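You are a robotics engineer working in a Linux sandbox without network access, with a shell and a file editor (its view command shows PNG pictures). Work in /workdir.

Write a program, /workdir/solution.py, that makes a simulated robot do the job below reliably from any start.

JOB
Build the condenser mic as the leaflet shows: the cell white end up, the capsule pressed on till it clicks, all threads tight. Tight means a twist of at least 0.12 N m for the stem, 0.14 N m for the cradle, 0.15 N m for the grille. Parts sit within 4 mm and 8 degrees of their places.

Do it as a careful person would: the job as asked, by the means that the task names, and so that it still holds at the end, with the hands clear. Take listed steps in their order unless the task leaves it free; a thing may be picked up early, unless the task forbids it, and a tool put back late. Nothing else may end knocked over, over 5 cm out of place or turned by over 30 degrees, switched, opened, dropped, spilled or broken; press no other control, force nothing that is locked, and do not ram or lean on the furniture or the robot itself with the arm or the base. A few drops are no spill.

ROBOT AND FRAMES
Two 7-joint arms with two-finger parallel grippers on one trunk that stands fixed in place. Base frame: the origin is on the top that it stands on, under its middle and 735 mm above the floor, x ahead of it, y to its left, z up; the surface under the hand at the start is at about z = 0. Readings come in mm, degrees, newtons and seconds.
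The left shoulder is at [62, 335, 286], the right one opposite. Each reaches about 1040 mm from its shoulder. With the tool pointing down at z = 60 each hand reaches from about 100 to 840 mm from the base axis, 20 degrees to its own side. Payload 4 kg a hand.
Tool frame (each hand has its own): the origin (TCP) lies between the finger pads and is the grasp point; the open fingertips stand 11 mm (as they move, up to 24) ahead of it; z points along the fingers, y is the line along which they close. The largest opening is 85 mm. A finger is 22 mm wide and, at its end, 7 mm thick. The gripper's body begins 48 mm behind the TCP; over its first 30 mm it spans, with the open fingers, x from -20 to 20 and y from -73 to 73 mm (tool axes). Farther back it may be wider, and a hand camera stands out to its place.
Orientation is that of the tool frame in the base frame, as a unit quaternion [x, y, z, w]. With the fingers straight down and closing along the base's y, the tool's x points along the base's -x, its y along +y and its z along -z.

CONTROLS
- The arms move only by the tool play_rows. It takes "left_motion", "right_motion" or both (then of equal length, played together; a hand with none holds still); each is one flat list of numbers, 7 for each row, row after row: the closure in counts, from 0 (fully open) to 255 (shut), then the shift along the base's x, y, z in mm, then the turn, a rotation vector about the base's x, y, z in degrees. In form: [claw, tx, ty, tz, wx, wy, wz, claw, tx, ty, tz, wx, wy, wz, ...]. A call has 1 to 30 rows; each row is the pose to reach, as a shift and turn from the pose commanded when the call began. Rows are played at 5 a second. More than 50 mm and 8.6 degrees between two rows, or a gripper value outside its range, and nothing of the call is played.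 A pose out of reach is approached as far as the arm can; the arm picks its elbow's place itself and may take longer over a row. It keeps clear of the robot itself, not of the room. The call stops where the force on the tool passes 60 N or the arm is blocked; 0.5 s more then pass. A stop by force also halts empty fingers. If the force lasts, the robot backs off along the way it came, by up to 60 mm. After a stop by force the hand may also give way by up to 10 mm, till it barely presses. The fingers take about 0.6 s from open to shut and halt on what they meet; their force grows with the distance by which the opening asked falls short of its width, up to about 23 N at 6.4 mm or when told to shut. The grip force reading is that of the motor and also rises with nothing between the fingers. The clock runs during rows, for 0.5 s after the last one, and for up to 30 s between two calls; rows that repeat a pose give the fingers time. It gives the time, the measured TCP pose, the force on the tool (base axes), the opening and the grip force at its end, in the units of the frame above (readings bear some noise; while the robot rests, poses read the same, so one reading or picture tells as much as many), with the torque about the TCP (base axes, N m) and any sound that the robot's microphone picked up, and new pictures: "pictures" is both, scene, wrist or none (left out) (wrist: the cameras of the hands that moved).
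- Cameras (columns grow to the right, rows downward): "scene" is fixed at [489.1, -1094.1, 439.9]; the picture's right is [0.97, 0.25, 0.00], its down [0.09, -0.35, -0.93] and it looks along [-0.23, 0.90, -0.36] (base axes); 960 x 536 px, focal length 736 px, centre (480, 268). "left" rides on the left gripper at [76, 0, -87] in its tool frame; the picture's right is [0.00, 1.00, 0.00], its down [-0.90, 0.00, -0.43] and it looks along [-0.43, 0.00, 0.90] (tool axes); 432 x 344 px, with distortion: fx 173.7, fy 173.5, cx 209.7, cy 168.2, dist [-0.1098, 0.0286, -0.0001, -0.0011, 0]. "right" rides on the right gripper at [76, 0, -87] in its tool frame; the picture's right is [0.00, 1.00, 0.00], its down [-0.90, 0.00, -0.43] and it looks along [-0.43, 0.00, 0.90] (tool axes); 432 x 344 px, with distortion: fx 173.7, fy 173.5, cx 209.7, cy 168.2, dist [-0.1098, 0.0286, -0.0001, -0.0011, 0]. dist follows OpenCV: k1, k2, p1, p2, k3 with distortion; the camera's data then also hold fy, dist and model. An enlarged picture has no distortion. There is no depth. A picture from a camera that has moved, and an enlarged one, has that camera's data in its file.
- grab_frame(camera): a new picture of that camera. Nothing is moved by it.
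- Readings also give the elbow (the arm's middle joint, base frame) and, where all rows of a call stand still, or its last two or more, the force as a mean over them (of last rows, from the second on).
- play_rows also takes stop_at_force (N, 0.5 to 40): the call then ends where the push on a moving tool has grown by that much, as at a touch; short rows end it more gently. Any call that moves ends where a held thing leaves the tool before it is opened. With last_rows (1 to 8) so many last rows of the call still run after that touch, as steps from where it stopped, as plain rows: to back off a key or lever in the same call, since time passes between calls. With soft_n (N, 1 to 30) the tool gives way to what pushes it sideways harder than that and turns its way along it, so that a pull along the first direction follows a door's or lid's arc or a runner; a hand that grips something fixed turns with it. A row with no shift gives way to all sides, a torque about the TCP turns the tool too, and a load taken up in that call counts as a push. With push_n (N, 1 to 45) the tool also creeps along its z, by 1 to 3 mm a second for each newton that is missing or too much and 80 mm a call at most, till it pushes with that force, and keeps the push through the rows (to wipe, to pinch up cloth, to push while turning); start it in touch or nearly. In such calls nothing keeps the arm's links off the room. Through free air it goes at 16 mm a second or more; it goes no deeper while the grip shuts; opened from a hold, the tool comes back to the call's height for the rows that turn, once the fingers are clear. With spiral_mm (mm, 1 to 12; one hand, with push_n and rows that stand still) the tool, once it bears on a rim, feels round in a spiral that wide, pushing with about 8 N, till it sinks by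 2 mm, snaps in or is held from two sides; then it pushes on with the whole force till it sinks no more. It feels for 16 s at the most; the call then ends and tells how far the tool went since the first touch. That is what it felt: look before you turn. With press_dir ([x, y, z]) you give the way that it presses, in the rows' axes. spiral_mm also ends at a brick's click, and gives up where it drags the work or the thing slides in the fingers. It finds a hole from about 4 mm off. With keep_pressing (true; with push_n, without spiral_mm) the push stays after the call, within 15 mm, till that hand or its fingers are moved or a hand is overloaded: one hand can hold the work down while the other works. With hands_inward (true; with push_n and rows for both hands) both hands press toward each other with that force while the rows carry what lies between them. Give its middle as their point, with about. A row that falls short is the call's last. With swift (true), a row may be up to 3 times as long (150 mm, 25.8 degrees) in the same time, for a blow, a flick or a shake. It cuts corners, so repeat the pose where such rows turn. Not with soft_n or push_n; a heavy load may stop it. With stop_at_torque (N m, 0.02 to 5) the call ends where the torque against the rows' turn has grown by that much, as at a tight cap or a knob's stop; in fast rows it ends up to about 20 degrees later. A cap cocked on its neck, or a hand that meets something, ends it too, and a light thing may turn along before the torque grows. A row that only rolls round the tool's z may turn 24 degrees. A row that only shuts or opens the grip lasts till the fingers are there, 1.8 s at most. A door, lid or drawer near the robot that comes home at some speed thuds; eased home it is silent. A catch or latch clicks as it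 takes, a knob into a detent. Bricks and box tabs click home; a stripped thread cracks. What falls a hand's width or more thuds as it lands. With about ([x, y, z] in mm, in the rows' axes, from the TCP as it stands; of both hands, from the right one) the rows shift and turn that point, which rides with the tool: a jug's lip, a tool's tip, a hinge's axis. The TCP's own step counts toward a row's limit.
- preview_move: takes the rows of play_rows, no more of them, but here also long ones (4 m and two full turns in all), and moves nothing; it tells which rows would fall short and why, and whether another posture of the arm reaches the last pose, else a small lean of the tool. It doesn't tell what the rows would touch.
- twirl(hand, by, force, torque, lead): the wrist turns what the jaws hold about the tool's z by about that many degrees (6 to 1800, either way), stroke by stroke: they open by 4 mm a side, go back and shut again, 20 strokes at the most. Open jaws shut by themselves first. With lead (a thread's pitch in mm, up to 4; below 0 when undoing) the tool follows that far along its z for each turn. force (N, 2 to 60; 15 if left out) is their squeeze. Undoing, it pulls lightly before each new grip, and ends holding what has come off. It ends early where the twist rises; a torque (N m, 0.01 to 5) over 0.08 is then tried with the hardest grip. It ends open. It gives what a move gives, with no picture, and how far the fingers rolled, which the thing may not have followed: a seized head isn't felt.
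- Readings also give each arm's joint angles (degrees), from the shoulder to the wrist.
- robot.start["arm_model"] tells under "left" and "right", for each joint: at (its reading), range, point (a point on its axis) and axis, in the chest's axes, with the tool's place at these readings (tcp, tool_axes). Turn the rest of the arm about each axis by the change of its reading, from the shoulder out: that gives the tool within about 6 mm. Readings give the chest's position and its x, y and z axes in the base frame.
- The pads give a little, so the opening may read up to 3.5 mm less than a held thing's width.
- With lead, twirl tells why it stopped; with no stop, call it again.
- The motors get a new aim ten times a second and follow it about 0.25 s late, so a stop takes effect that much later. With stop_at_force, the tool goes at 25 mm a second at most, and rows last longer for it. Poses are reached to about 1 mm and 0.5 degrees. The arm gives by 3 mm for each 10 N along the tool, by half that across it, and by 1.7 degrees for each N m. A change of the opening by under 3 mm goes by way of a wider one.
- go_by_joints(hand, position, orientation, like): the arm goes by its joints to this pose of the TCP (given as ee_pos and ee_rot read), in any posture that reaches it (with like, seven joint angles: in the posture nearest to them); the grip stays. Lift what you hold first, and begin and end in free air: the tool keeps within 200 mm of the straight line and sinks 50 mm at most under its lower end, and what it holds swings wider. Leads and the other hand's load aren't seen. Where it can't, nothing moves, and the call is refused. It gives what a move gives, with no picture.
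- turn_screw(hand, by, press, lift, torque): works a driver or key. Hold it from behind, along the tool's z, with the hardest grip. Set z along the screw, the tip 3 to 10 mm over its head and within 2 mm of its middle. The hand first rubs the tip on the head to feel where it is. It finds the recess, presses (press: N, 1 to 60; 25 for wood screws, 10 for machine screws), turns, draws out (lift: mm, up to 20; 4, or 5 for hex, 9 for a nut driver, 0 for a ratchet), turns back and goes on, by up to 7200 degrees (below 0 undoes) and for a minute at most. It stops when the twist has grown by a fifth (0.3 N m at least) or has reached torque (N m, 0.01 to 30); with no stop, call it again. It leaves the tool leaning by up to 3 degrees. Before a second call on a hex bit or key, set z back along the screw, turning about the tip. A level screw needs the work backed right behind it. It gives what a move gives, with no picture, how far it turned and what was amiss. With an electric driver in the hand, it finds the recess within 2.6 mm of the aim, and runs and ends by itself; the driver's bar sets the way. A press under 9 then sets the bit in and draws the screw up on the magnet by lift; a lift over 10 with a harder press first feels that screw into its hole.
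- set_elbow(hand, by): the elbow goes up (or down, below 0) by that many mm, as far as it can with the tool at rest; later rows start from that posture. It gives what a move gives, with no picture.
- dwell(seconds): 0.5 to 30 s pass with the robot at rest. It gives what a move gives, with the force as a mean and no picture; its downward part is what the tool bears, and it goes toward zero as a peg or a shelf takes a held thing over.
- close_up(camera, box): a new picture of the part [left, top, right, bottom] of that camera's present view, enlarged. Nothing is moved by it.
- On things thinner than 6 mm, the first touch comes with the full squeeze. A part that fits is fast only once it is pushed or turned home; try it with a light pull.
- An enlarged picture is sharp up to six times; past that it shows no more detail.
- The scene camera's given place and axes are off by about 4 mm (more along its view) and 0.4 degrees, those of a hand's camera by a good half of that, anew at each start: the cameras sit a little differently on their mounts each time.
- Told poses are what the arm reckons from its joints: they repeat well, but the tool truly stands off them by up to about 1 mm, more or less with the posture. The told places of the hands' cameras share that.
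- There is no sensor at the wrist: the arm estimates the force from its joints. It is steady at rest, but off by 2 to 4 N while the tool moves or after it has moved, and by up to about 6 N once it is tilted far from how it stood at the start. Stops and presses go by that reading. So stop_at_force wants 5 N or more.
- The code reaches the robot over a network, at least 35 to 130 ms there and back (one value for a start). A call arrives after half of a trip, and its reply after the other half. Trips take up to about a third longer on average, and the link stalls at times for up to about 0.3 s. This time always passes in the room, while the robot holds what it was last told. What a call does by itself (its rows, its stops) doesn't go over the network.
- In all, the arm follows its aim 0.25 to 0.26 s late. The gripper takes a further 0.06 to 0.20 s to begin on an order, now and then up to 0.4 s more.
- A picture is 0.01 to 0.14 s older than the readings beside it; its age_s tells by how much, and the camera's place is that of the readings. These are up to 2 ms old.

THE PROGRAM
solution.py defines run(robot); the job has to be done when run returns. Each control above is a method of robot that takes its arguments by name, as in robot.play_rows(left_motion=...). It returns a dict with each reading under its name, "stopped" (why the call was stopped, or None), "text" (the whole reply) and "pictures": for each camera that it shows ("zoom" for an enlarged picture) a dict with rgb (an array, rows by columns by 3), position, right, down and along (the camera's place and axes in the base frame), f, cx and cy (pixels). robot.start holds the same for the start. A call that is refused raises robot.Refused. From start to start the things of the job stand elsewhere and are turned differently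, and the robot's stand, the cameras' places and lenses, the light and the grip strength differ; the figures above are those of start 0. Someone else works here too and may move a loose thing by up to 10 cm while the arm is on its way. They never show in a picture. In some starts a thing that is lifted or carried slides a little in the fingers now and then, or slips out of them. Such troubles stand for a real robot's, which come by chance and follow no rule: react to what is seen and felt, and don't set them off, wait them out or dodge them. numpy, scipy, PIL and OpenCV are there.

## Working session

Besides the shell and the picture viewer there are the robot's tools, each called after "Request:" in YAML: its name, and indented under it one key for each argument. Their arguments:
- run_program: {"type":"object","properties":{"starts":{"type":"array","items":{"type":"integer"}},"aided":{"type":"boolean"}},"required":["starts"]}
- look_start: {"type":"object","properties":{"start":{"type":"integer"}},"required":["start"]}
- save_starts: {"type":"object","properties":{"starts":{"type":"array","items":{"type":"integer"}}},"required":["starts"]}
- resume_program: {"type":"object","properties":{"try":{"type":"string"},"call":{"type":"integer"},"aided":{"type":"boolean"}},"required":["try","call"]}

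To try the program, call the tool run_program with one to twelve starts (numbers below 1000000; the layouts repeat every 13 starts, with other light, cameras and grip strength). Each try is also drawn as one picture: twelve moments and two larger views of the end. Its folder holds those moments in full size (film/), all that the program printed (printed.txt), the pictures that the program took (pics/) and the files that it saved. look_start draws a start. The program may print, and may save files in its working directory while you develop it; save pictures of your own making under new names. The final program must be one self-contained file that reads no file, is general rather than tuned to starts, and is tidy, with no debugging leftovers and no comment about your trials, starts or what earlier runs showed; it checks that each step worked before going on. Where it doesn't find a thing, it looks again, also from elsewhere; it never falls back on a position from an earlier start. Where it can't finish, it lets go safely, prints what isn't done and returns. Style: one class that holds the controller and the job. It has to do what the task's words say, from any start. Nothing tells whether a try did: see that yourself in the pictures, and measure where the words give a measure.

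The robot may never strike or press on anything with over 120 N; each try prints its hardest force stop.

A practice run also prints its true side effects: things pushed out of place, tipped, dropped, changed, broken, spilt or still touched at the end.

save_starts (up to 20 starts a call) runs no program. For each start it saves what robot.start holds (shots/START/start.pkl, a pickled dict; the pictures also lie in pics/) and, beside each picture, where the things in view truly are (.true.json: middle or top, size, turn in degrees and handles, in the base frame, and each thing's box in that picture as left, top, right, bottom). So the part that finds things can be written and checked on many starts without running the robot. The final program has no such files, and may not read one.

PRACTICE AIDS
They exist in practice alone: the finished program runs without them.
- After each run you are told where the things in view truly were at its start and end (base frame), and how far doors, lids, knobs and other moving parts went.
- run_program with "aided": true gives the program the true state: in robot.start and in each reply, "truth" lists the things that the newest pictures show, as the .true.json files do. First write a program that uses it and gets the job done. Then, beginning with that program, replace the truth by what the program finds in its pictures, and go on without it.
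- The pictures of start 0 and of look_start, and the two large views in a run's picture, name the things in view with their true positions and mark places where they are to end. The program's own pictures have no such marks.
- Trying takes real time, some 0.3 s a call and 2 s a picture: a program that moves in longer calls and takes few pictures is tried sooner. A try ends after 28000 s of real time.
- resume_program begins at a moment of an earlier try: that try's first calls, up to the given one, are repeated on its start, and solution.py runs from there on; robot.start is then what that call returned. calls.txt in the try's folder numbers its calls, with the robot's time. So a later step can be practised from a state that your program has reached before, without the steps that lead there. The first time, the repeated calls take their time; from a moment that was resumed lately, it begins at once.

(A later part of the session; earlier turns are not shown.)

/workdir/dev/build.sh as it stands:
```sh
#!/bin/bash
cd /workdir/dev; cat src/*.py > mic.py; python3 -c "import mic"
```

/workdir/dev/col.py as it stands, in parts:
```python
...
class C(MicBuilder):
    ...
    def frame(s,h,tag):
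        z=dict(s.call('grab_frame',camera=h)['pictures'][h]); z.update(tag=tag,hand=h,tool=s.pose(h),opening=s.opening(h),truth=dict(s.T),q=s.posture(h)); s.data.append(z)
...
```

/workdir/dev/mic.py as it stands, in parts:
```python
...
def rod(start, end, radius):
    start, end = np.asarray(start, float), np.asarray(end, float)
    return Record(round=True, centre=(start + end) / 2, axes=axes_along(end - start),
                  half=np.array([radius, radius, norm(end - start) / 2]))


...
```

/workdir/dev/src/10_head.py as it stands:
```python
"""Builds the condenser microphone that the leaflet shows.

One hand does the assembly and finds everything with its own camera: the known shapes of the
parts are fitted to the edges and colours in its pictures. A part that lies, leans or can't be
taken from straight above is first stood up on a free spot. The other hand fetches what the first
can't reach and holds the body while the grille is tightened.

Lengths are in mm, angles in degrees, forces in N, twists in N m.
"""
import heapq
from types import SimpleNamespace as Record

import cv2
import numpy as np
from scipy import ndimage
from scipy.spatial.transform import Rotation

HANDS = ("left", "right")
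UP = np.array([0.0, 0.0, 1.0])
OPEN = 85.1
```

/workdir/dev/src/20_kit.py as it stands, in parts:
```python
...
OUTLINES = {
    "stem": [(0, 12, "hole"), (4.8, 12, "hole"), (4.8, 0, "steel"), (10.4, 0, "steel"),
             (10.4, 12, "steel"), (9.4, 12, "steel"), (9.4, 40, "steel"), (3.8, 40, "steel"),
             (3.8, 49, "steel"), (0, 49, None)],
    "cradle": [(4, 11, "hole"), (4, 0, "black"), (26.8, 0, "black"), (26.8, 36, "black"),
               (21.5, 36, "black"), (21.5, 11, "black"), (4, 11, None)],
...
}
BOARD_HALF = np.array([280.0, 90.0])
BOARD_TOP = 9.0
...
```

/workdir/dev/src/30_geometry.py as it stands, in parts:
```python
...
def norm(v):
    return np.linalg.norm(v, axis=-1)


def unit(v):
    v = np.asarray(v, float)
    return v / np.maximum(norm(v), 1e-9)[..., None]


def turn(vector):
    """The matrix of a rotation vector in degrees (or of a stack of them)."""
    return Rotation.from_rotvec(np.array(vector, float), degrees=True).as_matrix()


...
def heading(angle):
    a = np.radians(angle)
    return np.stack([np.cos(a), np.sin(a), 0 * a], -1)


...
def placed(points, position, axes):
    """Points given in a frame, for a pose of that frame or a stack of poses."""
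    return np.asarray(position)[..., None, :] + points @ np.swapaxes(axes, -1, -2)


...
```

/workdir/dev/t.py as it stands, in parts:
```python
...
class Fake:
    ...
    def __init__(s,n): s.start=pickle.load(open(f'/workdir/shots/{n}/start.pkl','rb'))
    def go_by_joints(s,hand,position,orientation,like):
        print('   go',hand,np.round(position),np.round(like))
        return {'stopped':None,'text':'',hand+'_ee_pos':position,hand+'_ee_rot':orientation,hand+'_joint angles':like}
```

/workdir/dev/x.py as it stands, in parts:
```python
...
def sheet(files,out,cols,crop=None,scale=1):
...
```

View /workdir/pics/a.png

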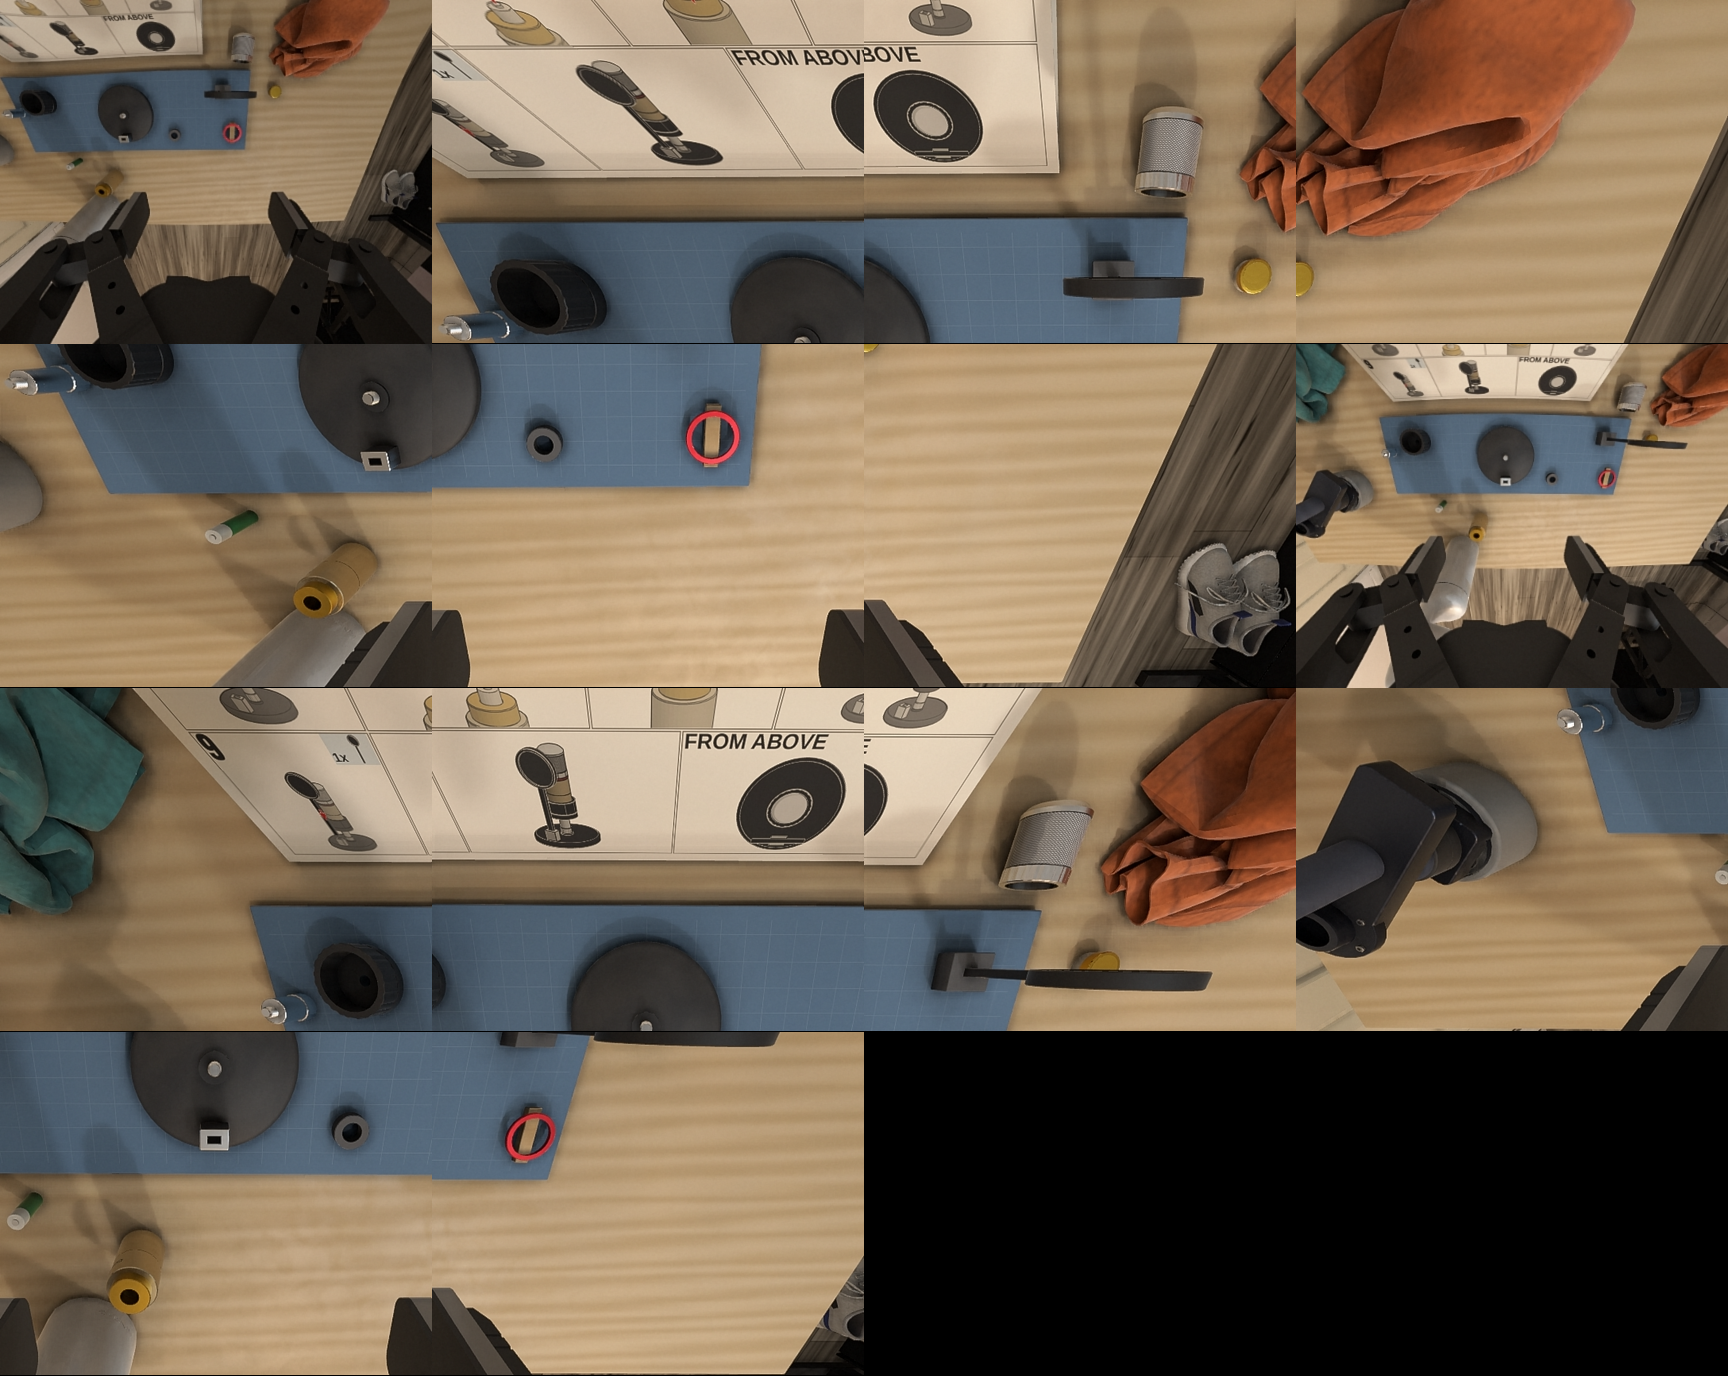

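View /workdir/pics/b.png

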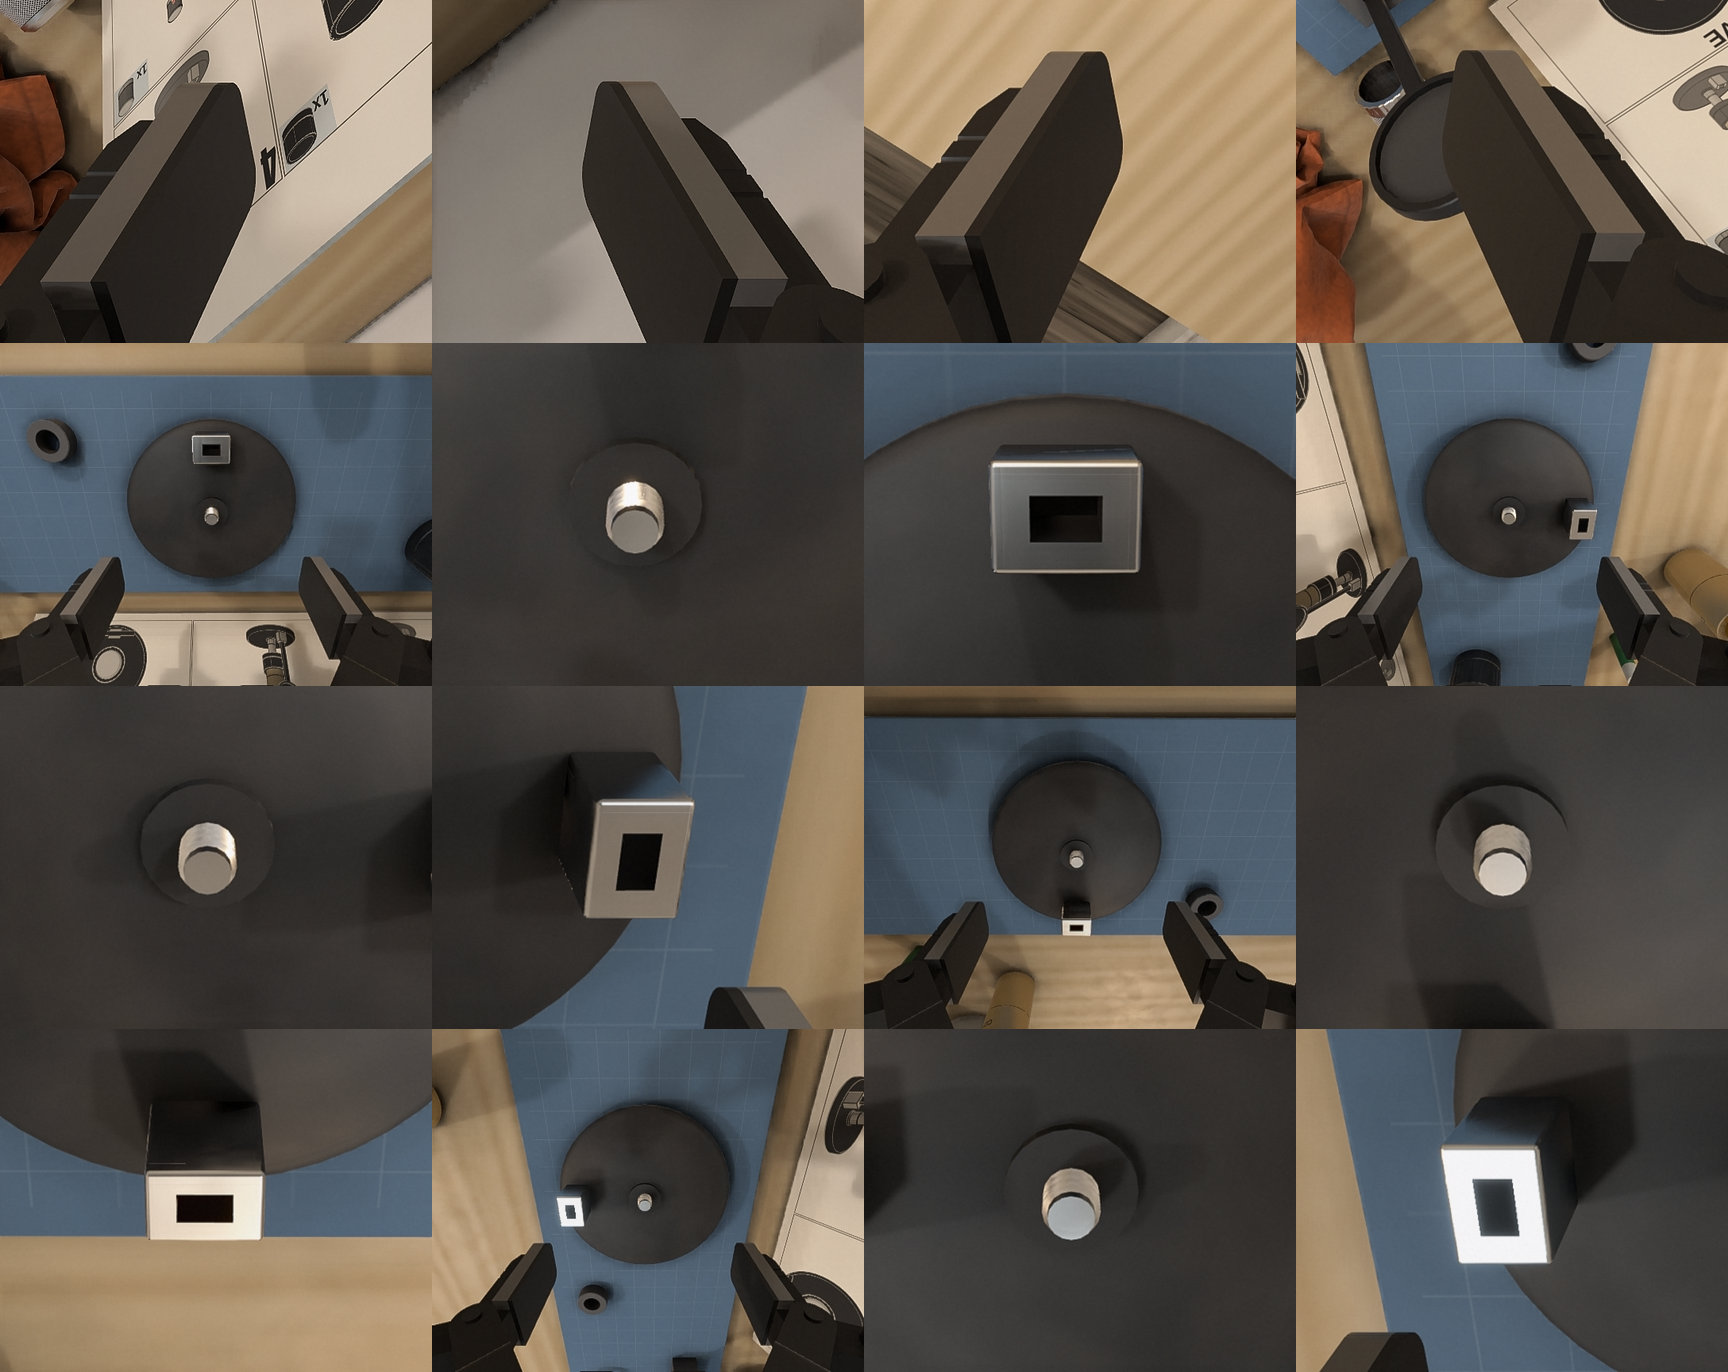

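View /workdir/pics/c.png

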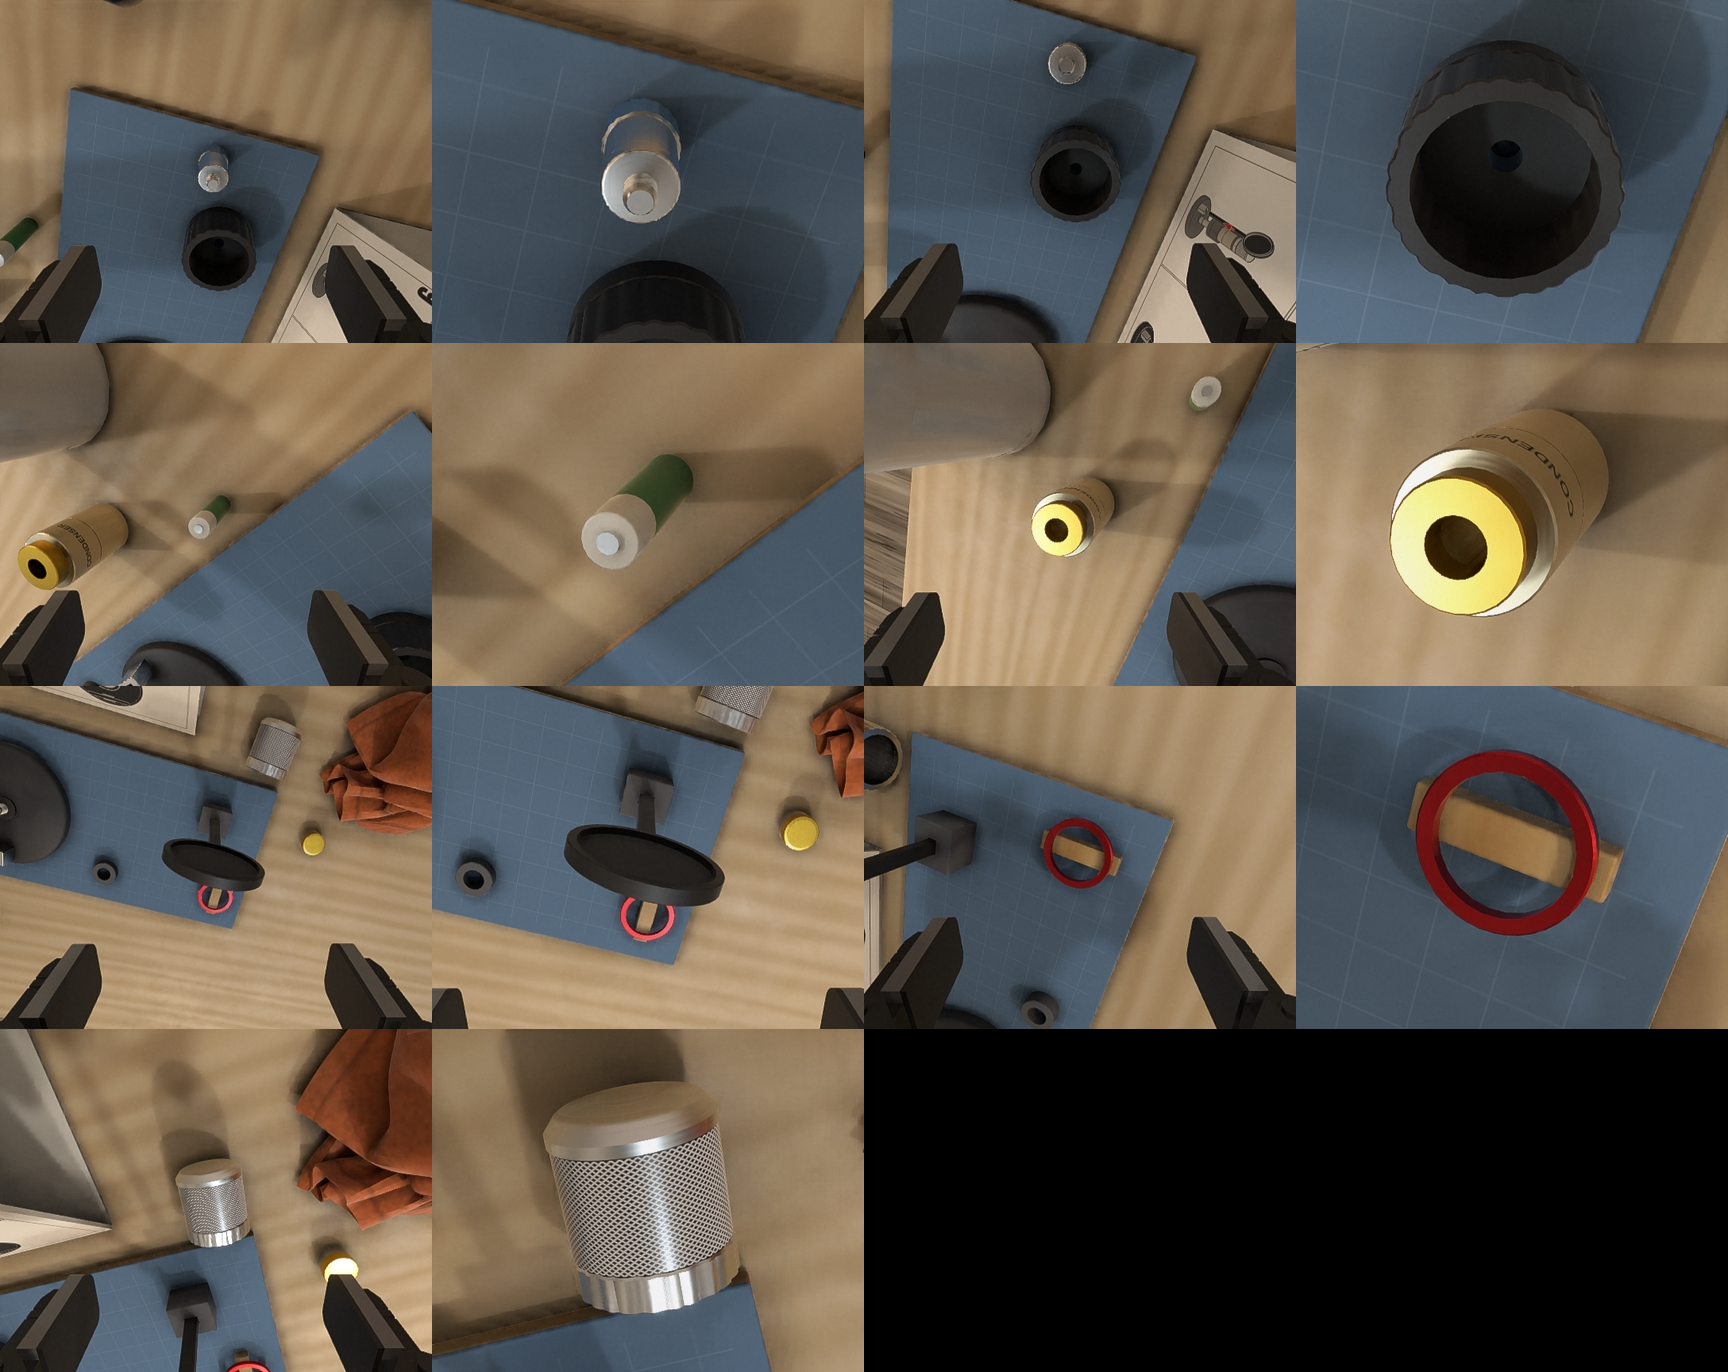

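```bash
cd /workdir/dev; cat >> t.py <<'E'
def load(s):
    f=glob.glob(f'/workdir/runs/01[6-9]_start{s}/data.pkl')[-1]; return pickle.load(open(f,'rb'))
STARTS=[0,14,15,16,17,18,20,21,22,23,24,25]
E
python3 - <<'E'
from t import *
rows=[]
for n in ('stem','cradle','body','cell','capsule','grille'):
    for s in STARTS:
        D=[d for d in load(s)['data'] if d['tag']=='near_'+n]
        rows.append(cv2.resize(D[0]['rgb'][20:320,66:366],(160,160),interpolation=cv2.INTER_AREA) if D else np.zeros((160,160,3),np.uint8))
sheet(rows,'/workdir/pics/a.png',12)
sheet([[d['rgb'] for d in load(s)['data'] if d['tag']=='survey_full'][1][:220] for s in STARTS],'/workdir/pics/b.png',4)
E
```

```text
(no output)
```

View /workdir/pics/a.png

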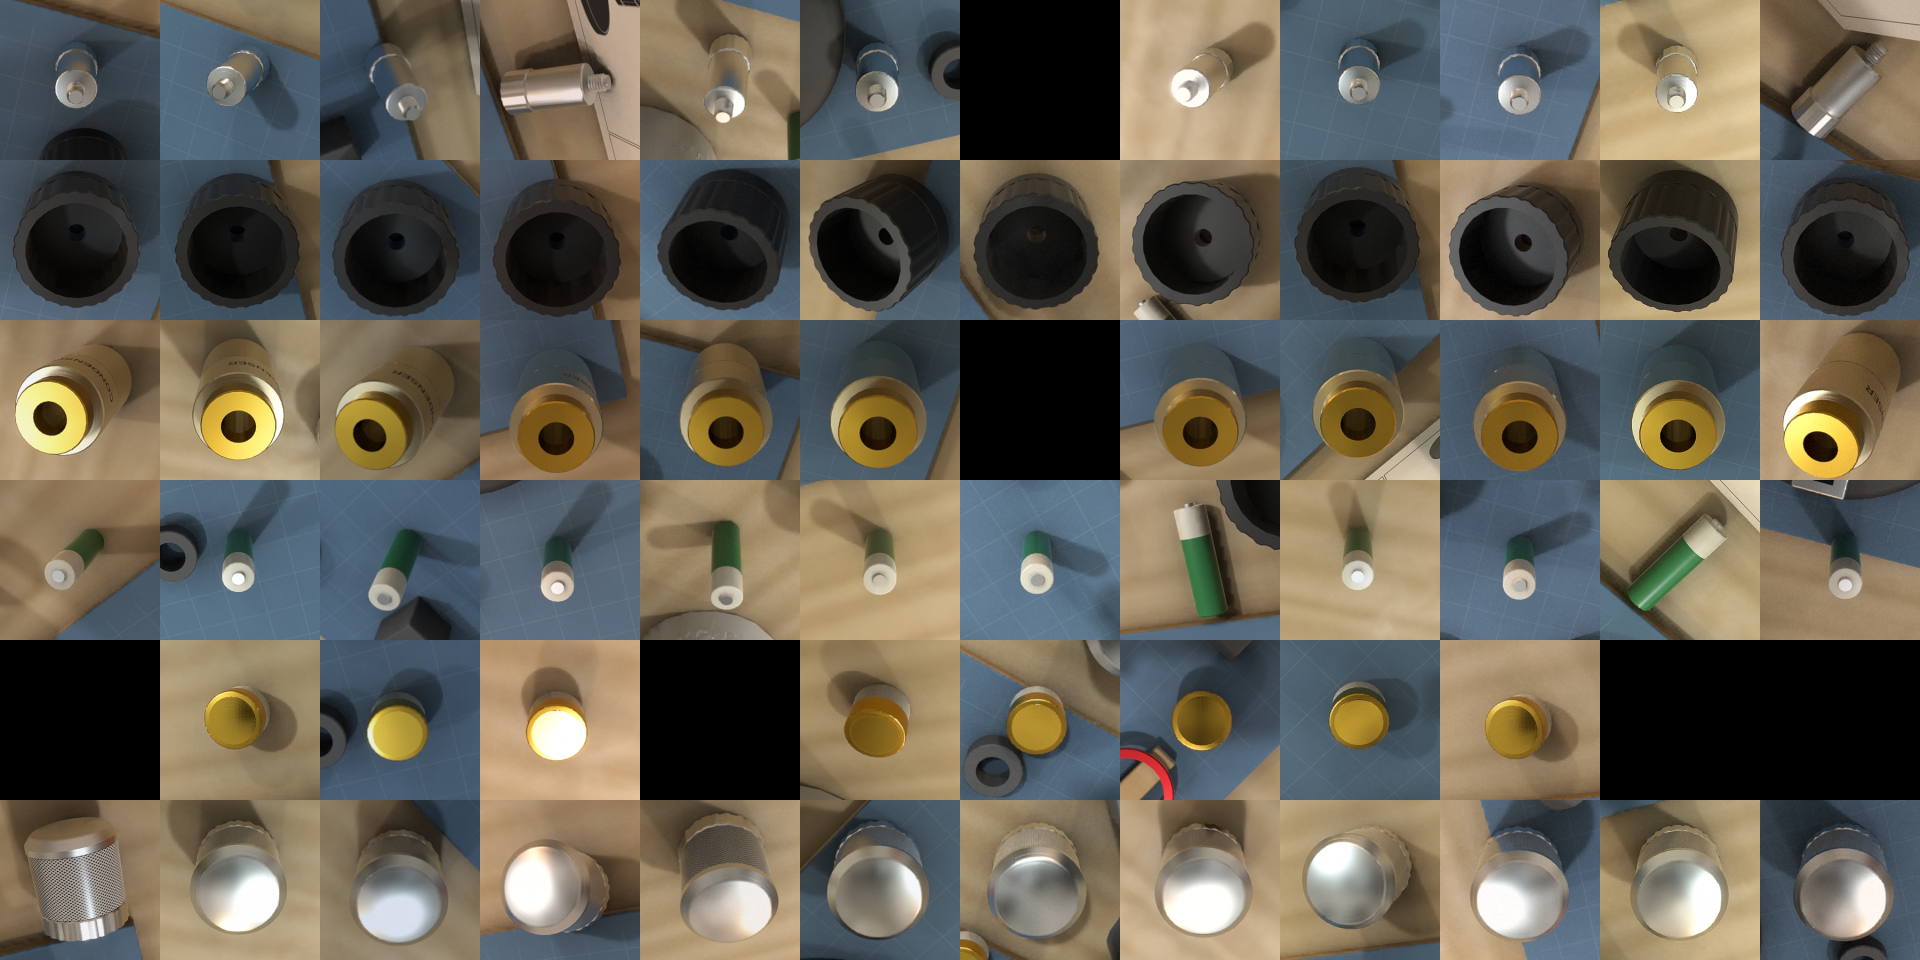

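View /workdir/pics/b.png

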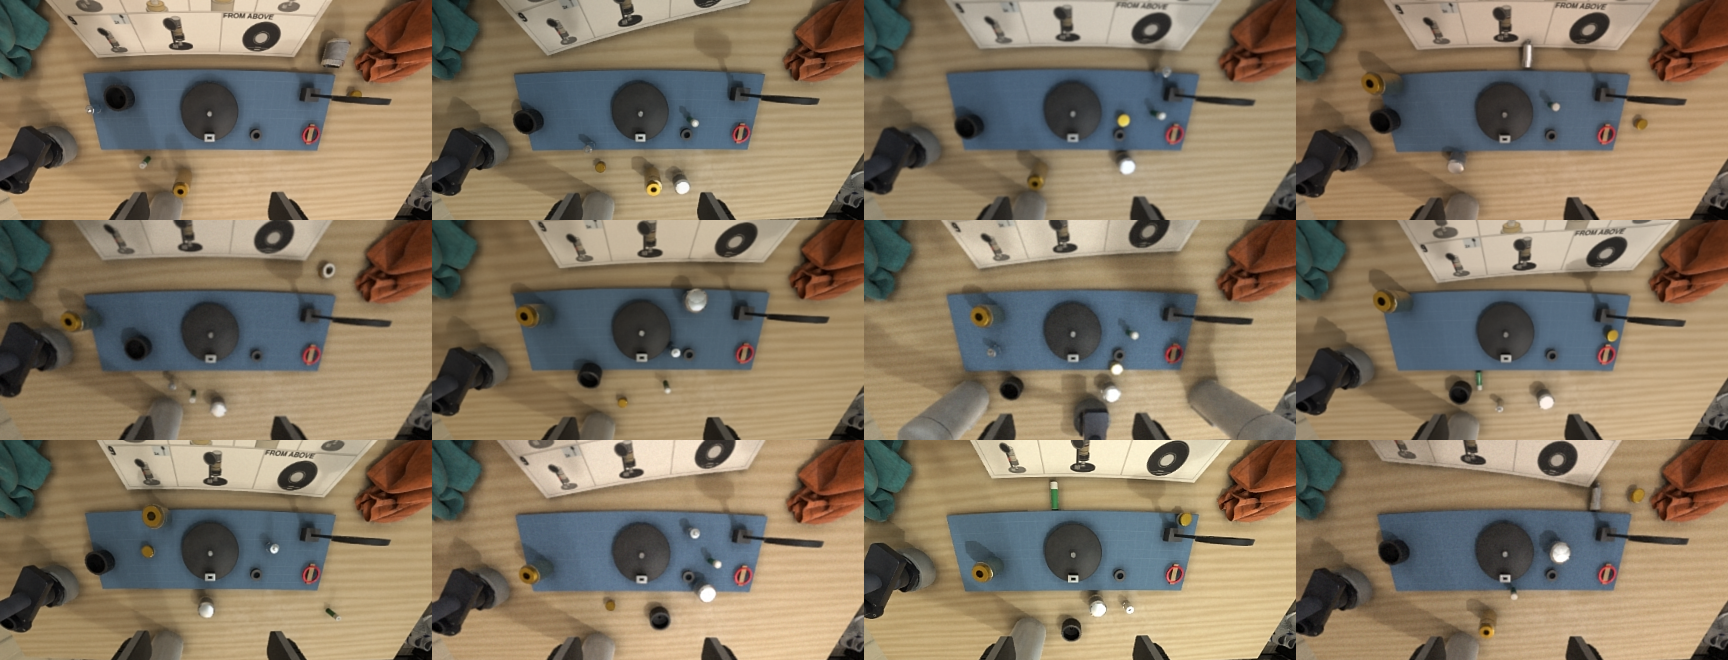

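```bash
cd /workdir/dev; cat > src/40_shapes.py <<'E'
# ---------------------------------------------------------------------------------------------
# Things: a name from the kit, a base point and axes
# ---------------------------------------------------------------------------------------------
def thing_at(name, base, axes):
    return Record(name=name, base=np.array(base, float), axes=axes)


@functools.cache
def outline_of(name):
    return np.array([corner[:2] for corner in OUTLINES.get(name, [(0, 0)])], float)


def size_of(name):
    """A round thing's radius and length."""
    return outline_of(name).max(0)


def middle_of(thing):
    return thing.base + thing.axes[:, 2] * size_of(thing.name)[1] / 2


def ring_of(count):
    return heading(np.arange(count) * 360 / count)


@functools.cache
def section_of(name):
    """The inside of an outline as a picture, four pixels to the mm."""
    section = np.zeros((400, 400), np.uint8)
    cv2.fillPoly(section, [np.round(np.where(outline_of(name) == 0, (-9, 0), outline_of(name)) * 4
                                    + (0, 8)).astype(np.int32)], 1)
    return cv2.erode(section, np.ones((3, 3))) > 0


def is_hidden(name, points, eye):
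    """Which of its own points a thing hides from an eye, all in the thing's frame."""
    steps = np.geomspace(1, 90, 28)[:, None, None]
    sight = points + steps * unit(eye - points)
    radius = np.clip(np.round(4 * norm(sight[..., :2])), 0, 399).astype(int)
    height = np.clip(np.round(4 * sight[..., 2] + 8), 0, 399).astype(int)
    hidden = section_of(name)[height, radius]
    for centre, half in BLOCKS.get(name, []):
        hidden |= np.all(np.abs(sight - centre) < np.array(half) - 0.15, -1)
    return hidden.any(0)


@functools.cache
def creases_of(name, spacing):
    """Points along a thing's own edges, and the edges' directions."""
    points, directions = [np.zeros((0, 3))], [np.zeros((0, 3))]
    for radius, height in np.unique(outline_of(name), axis=0):
        if radius:
            ring = ring_of(max(12, int(2 * np.pi * radius / spacing)))
            points.append(radius * ring + height * UP)
            directions.append(np.cross(UP, ring))
    lines = list(LINES.get(name, []))
    for centre, half in BLOCKS.get(name, []):
        lines += [(centre + a * half, centre + b * half) for a in CORNERS for b in CORNERS
                  if np.sum(a < b) == 1 and np.all(a <= b)]
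    for start, end in np.array(lines, float):
        count = int(norm(end - start) / spacing) + 1
        points.append(start + (np.arange(count)[:, None] + 0.5) / count * (end - start))
        directions.append(np.tile(unit(end - start), (count, 1)))
    return np.vstack(points), np.vstack(directions)


def edges_of(name, eye, spacing):
    """The edges and flanks of a thing that an eye sees, in the thing's frame."""
    points, directions = ([part] for part in creases_of(name, spacing))
    outline, far = outline_of(name), max(norm(eye[:2]), 1e-3)
    for (radius, low), (next_radius, high) in zip(outline, outline[1:]):
        if radius == next_radius and high > low + 2 and radius < far:
            heights = np.arange(low + 1, high, spacing)[:, None]
            for side in (-1, 1):
                angle = np.arctan2(eye[1], eye[0]) + side * np.arccos(radius / far)
                points.append(radius * heading(np.degrees(angle)) + heights * UP)
                directions.append(UP + 0 * heights)
    points, directions = np.vstack(points), np.vstack(directions)
    seen = ~is_hidden(name, points, eye)
    return points[seen], directions[seen]


def solids_of(thing):
    o = outline_of(thing.name)
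    if thing.name == "foot":
        return [rod(thing.base, thing.base + 14 * UP, 64), rod(thing.base, thing.base + 40 * UP, 12)]
    return [rod(thing.base, thing.base + o[:, 1].max() * thing.axes[:, 2], o[:, 0].max())]


def balls_of(thing):
    pass


E
cat > src/45_sight.py <<'E'
# ---------------------------------------------------------------------------------------------
# Pictures
# ---------------------------------------------------------------------------------------------
def tones(rgb):
    """Brightness, redness and blueness on a log scale, where light only shifts the first."""
    red, green, blue = np.moveaxis(np.log(np.asarray(rgb, np.float32) + 12), -1, 0)
    return np.stack([(red + green + blue) / 3, red - green, blue - green], -1)


def view_of(picture, mount=np.zeros(6)):
    """A picture with its camera, and with the strength and direction of its edges."""
    axes = np.array([picture["right"], picture["down"], picture["along"]], float).T
    axes = Rotation.from_matrix(axes).as_matrix()
    view = Record(tones=tones(cv2.GaussianBlur(picture["rgb"].astype(np.float32), (0, 0), 0.8)),
                  eye=picture["position"] + axes @ mount[:3], axes=axes @ turn(mount[3:]),
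                  f=picture["f"], centre=np.array([picture["cx"], picture["cy"]]) - 0.5,
                  blind=np.zeros(picture["rgb"].shape[:2], np.float32))
    across, down = (cv2.Sobel(view.tones, -1, *way, scale=1 / 8) * (1, 1.5, 1.5) for way in ((1, 0), (0, 1)))
    grain = np.median(np.sum(across ** 2 + down ** 2, -1))
    view.edges = np.stack([np.sum(across ** 2 - down ** 2, -1), np.sum(2 * across * down, -1)], -1)
    view.edges = cv2.GaussianBlur((view.edges / (6 * grain + 3e-4)).astype(np.float32), (0, 0), 0.7)
    return view


def project(view, points):
    local = (points - view.eye) @ view.axes
    return view.centre + view.f * local[..., :2] / np.maximum(local[..., 2:], 1)


def sample(image, pixels, outside=0.0):
    """An image's values at pixels, in their arrangement."""
    flat = pixels.reshape(-1, 2).astype(np.float32)
    padded = np.vstack([flat, np.zeros((-len(flat) % 1024 + 1024, 2), np.float32)]).reshape(-1, 1024, 2)
    values = cv2.remap(image, padded, None, cv2.INTER_LINEAR, borderValue=(outside,) * 4)
    return values.reshape(-1, *image.shape[2:])[:len(flat)].reshape(pixels.shape[:-1] + image.shape[2:])


def edge_clues(view, thing, blur):
    """Compares a thing's edges with a picture's, looking `blur` mm to either side.

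    Gives for each edge point: where it is, the direction in which it was sought, how far off the
    picture's edge lies (mm), how sure that is (0 to 1), and the blur that was used.
    """
    eye = (view.eye - thing.base) @ thing.axes
    spacing = SPACING.get(thing.name, 2.0)
    points, directions = edges_of(thing.name, eye, spacing)
    points, directions = placed(points, thing.base, thing.axes), directions @ thing.axes.T
    seen = sample(view.blind, project(view, points), outside=1) < 0.01
    points, directions = points[seen], directions[seen]
    across = unit(np.cross(directions, points - view.eye))
    pixels = project(view, points)
    tangent = unit(project(view, points + 0.1 * directions) - pixels)
    normal = tangent[:, ::-1] * (1, -1)
    scale = np.sum((project(view, points + 0.1 * across) - pixels) * normal, -1) * 10
    width = np.maximum(blur * np.abs(scale), 0.9)
    steps = np.linspace(-3, 3, 2 * int(np.clip(4 * width.max(initial=0), 8, 60)) + 1)
    tensor = sample(view.edges, pixels[:, None] + (width[:, None] * steps)[..., None] * normal[:, None])
    twice = np.stack([normal[:, 0] ** 2 - normal[:, 1] ** 2, 2 * normal[:, 0] * normal[:, 1]], -1)
    energy = np.maximum(np.sum(tensor * twice[:, None], -1), 0)
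    crest = ndimage.maximum_filter1d(energy, 5 if blur * view.f > 600 else 7, axis=1)
    clue = (energy / (crest + 1e-6)) ** 4 * crest / (crest + 1) * np.exp(-steps ** 2 / 2)
    offset = (clue @ steps) / (clue.sum(1) + 1e-6) * width / scale
    return points, across, offset, clue.max(1, initial=0), width / np.abs(scale)


def refine(thing, views, slack, blurs=(3, 2, 1.2, 0.7, 0.4, 0.2, 0.2), pivot=None):
    """Moves a thing till its edges lie on those in the pictures, and notes their support.

    `slack` is how far it may be from where it is given: three shifts and three turns about the
    pivot, or six such rows for any other six ways to move.
    """
    slack = np.diag(slack) if np.ndim(slack) == 1 else np.array(slack)
    pivot = middle_of(thing) if pivot is None else pivot
    fitted, moved = thing_at(thing.name, thing.base, thing.axes), np.zeros(len(slack))
    for blur in np.repeat(blurs, 2):
        points, across, offset, sure, width = map(np.concatenate, zip(
            *(edge_clues(view, fitted, blur) for view in views)))
        lever = points - pivot - (moved @ slack)[:3]
        effect = np.c_[across, np.radians(np.cross(lever, across))] @ slack.T
        weight = (sure / width) ** 2 / 2
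        moved += np.linalg.solve(effect.T * weight @ effect + np.eye(len(slack)),
                                 1.3 * effect.T @ (weight * offset) - moved)
        shift, rotation = (moved @ slack)[:3], turn((moved @ slack)[3:])
        fitted.base, fitted.axes = pivot + shift + rotation @ (thing.base - pivot), rotation @ thing.axes
    fitted.support = sure.sum() / (len(sure) + 10)
    fitted.evidence = np.sum(sure - 0.25) * SPACING.get(thing.name, 2.0)
    return fitted


E
python3 - <<'E'
import re
s=open('/workdir/dev/src/10_head.py').read().replace('import heapq','import functools\nimport heapq').replace('OPEN = 85.1\n','CORNERS = np.array([(x, y, z) for x in (-1, 1) for y in (-1, 1) for z in (-1, 1)])\nOPEN = 85.1\n')
open('/workdir/dev/src/10_head.py','w').write(s)
s=open('/workdir/dev/src/20_kit.py').read().replace('BOARD_HALF =','''BLOCKS = {"foot": [((0, -50, 26), (12, 10, 13))]}
LINES = {}
SPACING = {}
BOARD_HALF =''')
open('/workdir/dev/src/20_kit.py','w').write(s)
E
./build.sh
cat >> t.py <<'E'
def draw(rgb,view,things,k=2,cols=((255,0,255),(0,255,0),(0,255,255),(255,255,0),(255,0,0),(255,255,255)),sp=None):
    im=cv2.resize(rgb,None,fx=k,fy=k,interpolation=cv2.INTER_CUBIC)
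    for i,t in enumerate(things):
        p,_=edges_of(t.name,(view.eye-t.base)@t.axes,sp or SPACING.get(t.name,2.0))
        for u in (project(view,placed(p,t.base,t.axes))+.5)*k-.5:
            if np.all(np.abs(u)<5000): cv2.circle(im,tuple(np.round(u*16).astype(int)),10,cols[i%len(cols)],-1,cv2.LINE_AA,4)
    return im
def ortho(d,view,centre,axes,half,res):
    g=np.arange(-half,half+1e-6,res); P=centre+g[None,:,None]*axes[:,0]-g[:,None,None]*axes[:,1]
    return sample(d['rgb'],project(view,P))
E
python3 - <<'E'
from t import *
D=load(0); T=D['truth']
# stud centre / socket by triangulation with told camera
ims=[]
for d in D['data']:
    if d['tag'] in('foot_stud','foot_socket'):
        v=view_of(d); f=thing_at('foot',[336,-230,9],turn([0,0,-45]))
        g=refine(f,[v],[5,5,0,0,0,0]); print(d['tag'],g.base,g.support)
        ims.append(draw(d['rgb'],v,[g],k=1.1))
sheet(ims,'/workdir/pics/a.png',4)
E
```

```text
foot_stud [ 335.12 -232.79    9.  ] 0.4238214876377636
foot_socket [ 334.7  -231.64    9.  ] 0.32036861087648566
foot_stud [ 337.98 -231.91    9.  ] 0.39508228469174933
foot_socket [ 339.28 -228.89    9.  ] 0.27261936353562316
foot_stud [ 337.08 -228.81    9.  ] 0.44888801549757784
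foot_socket [ 337.22 -226.85    9.  ] 0.3536709273021155
foot_stud [ 334.15 -229.83    9.  ] 0.4153351908679504
foot_socket [ 336.23 -228.6     9.  ] 0.1844388289663169
```

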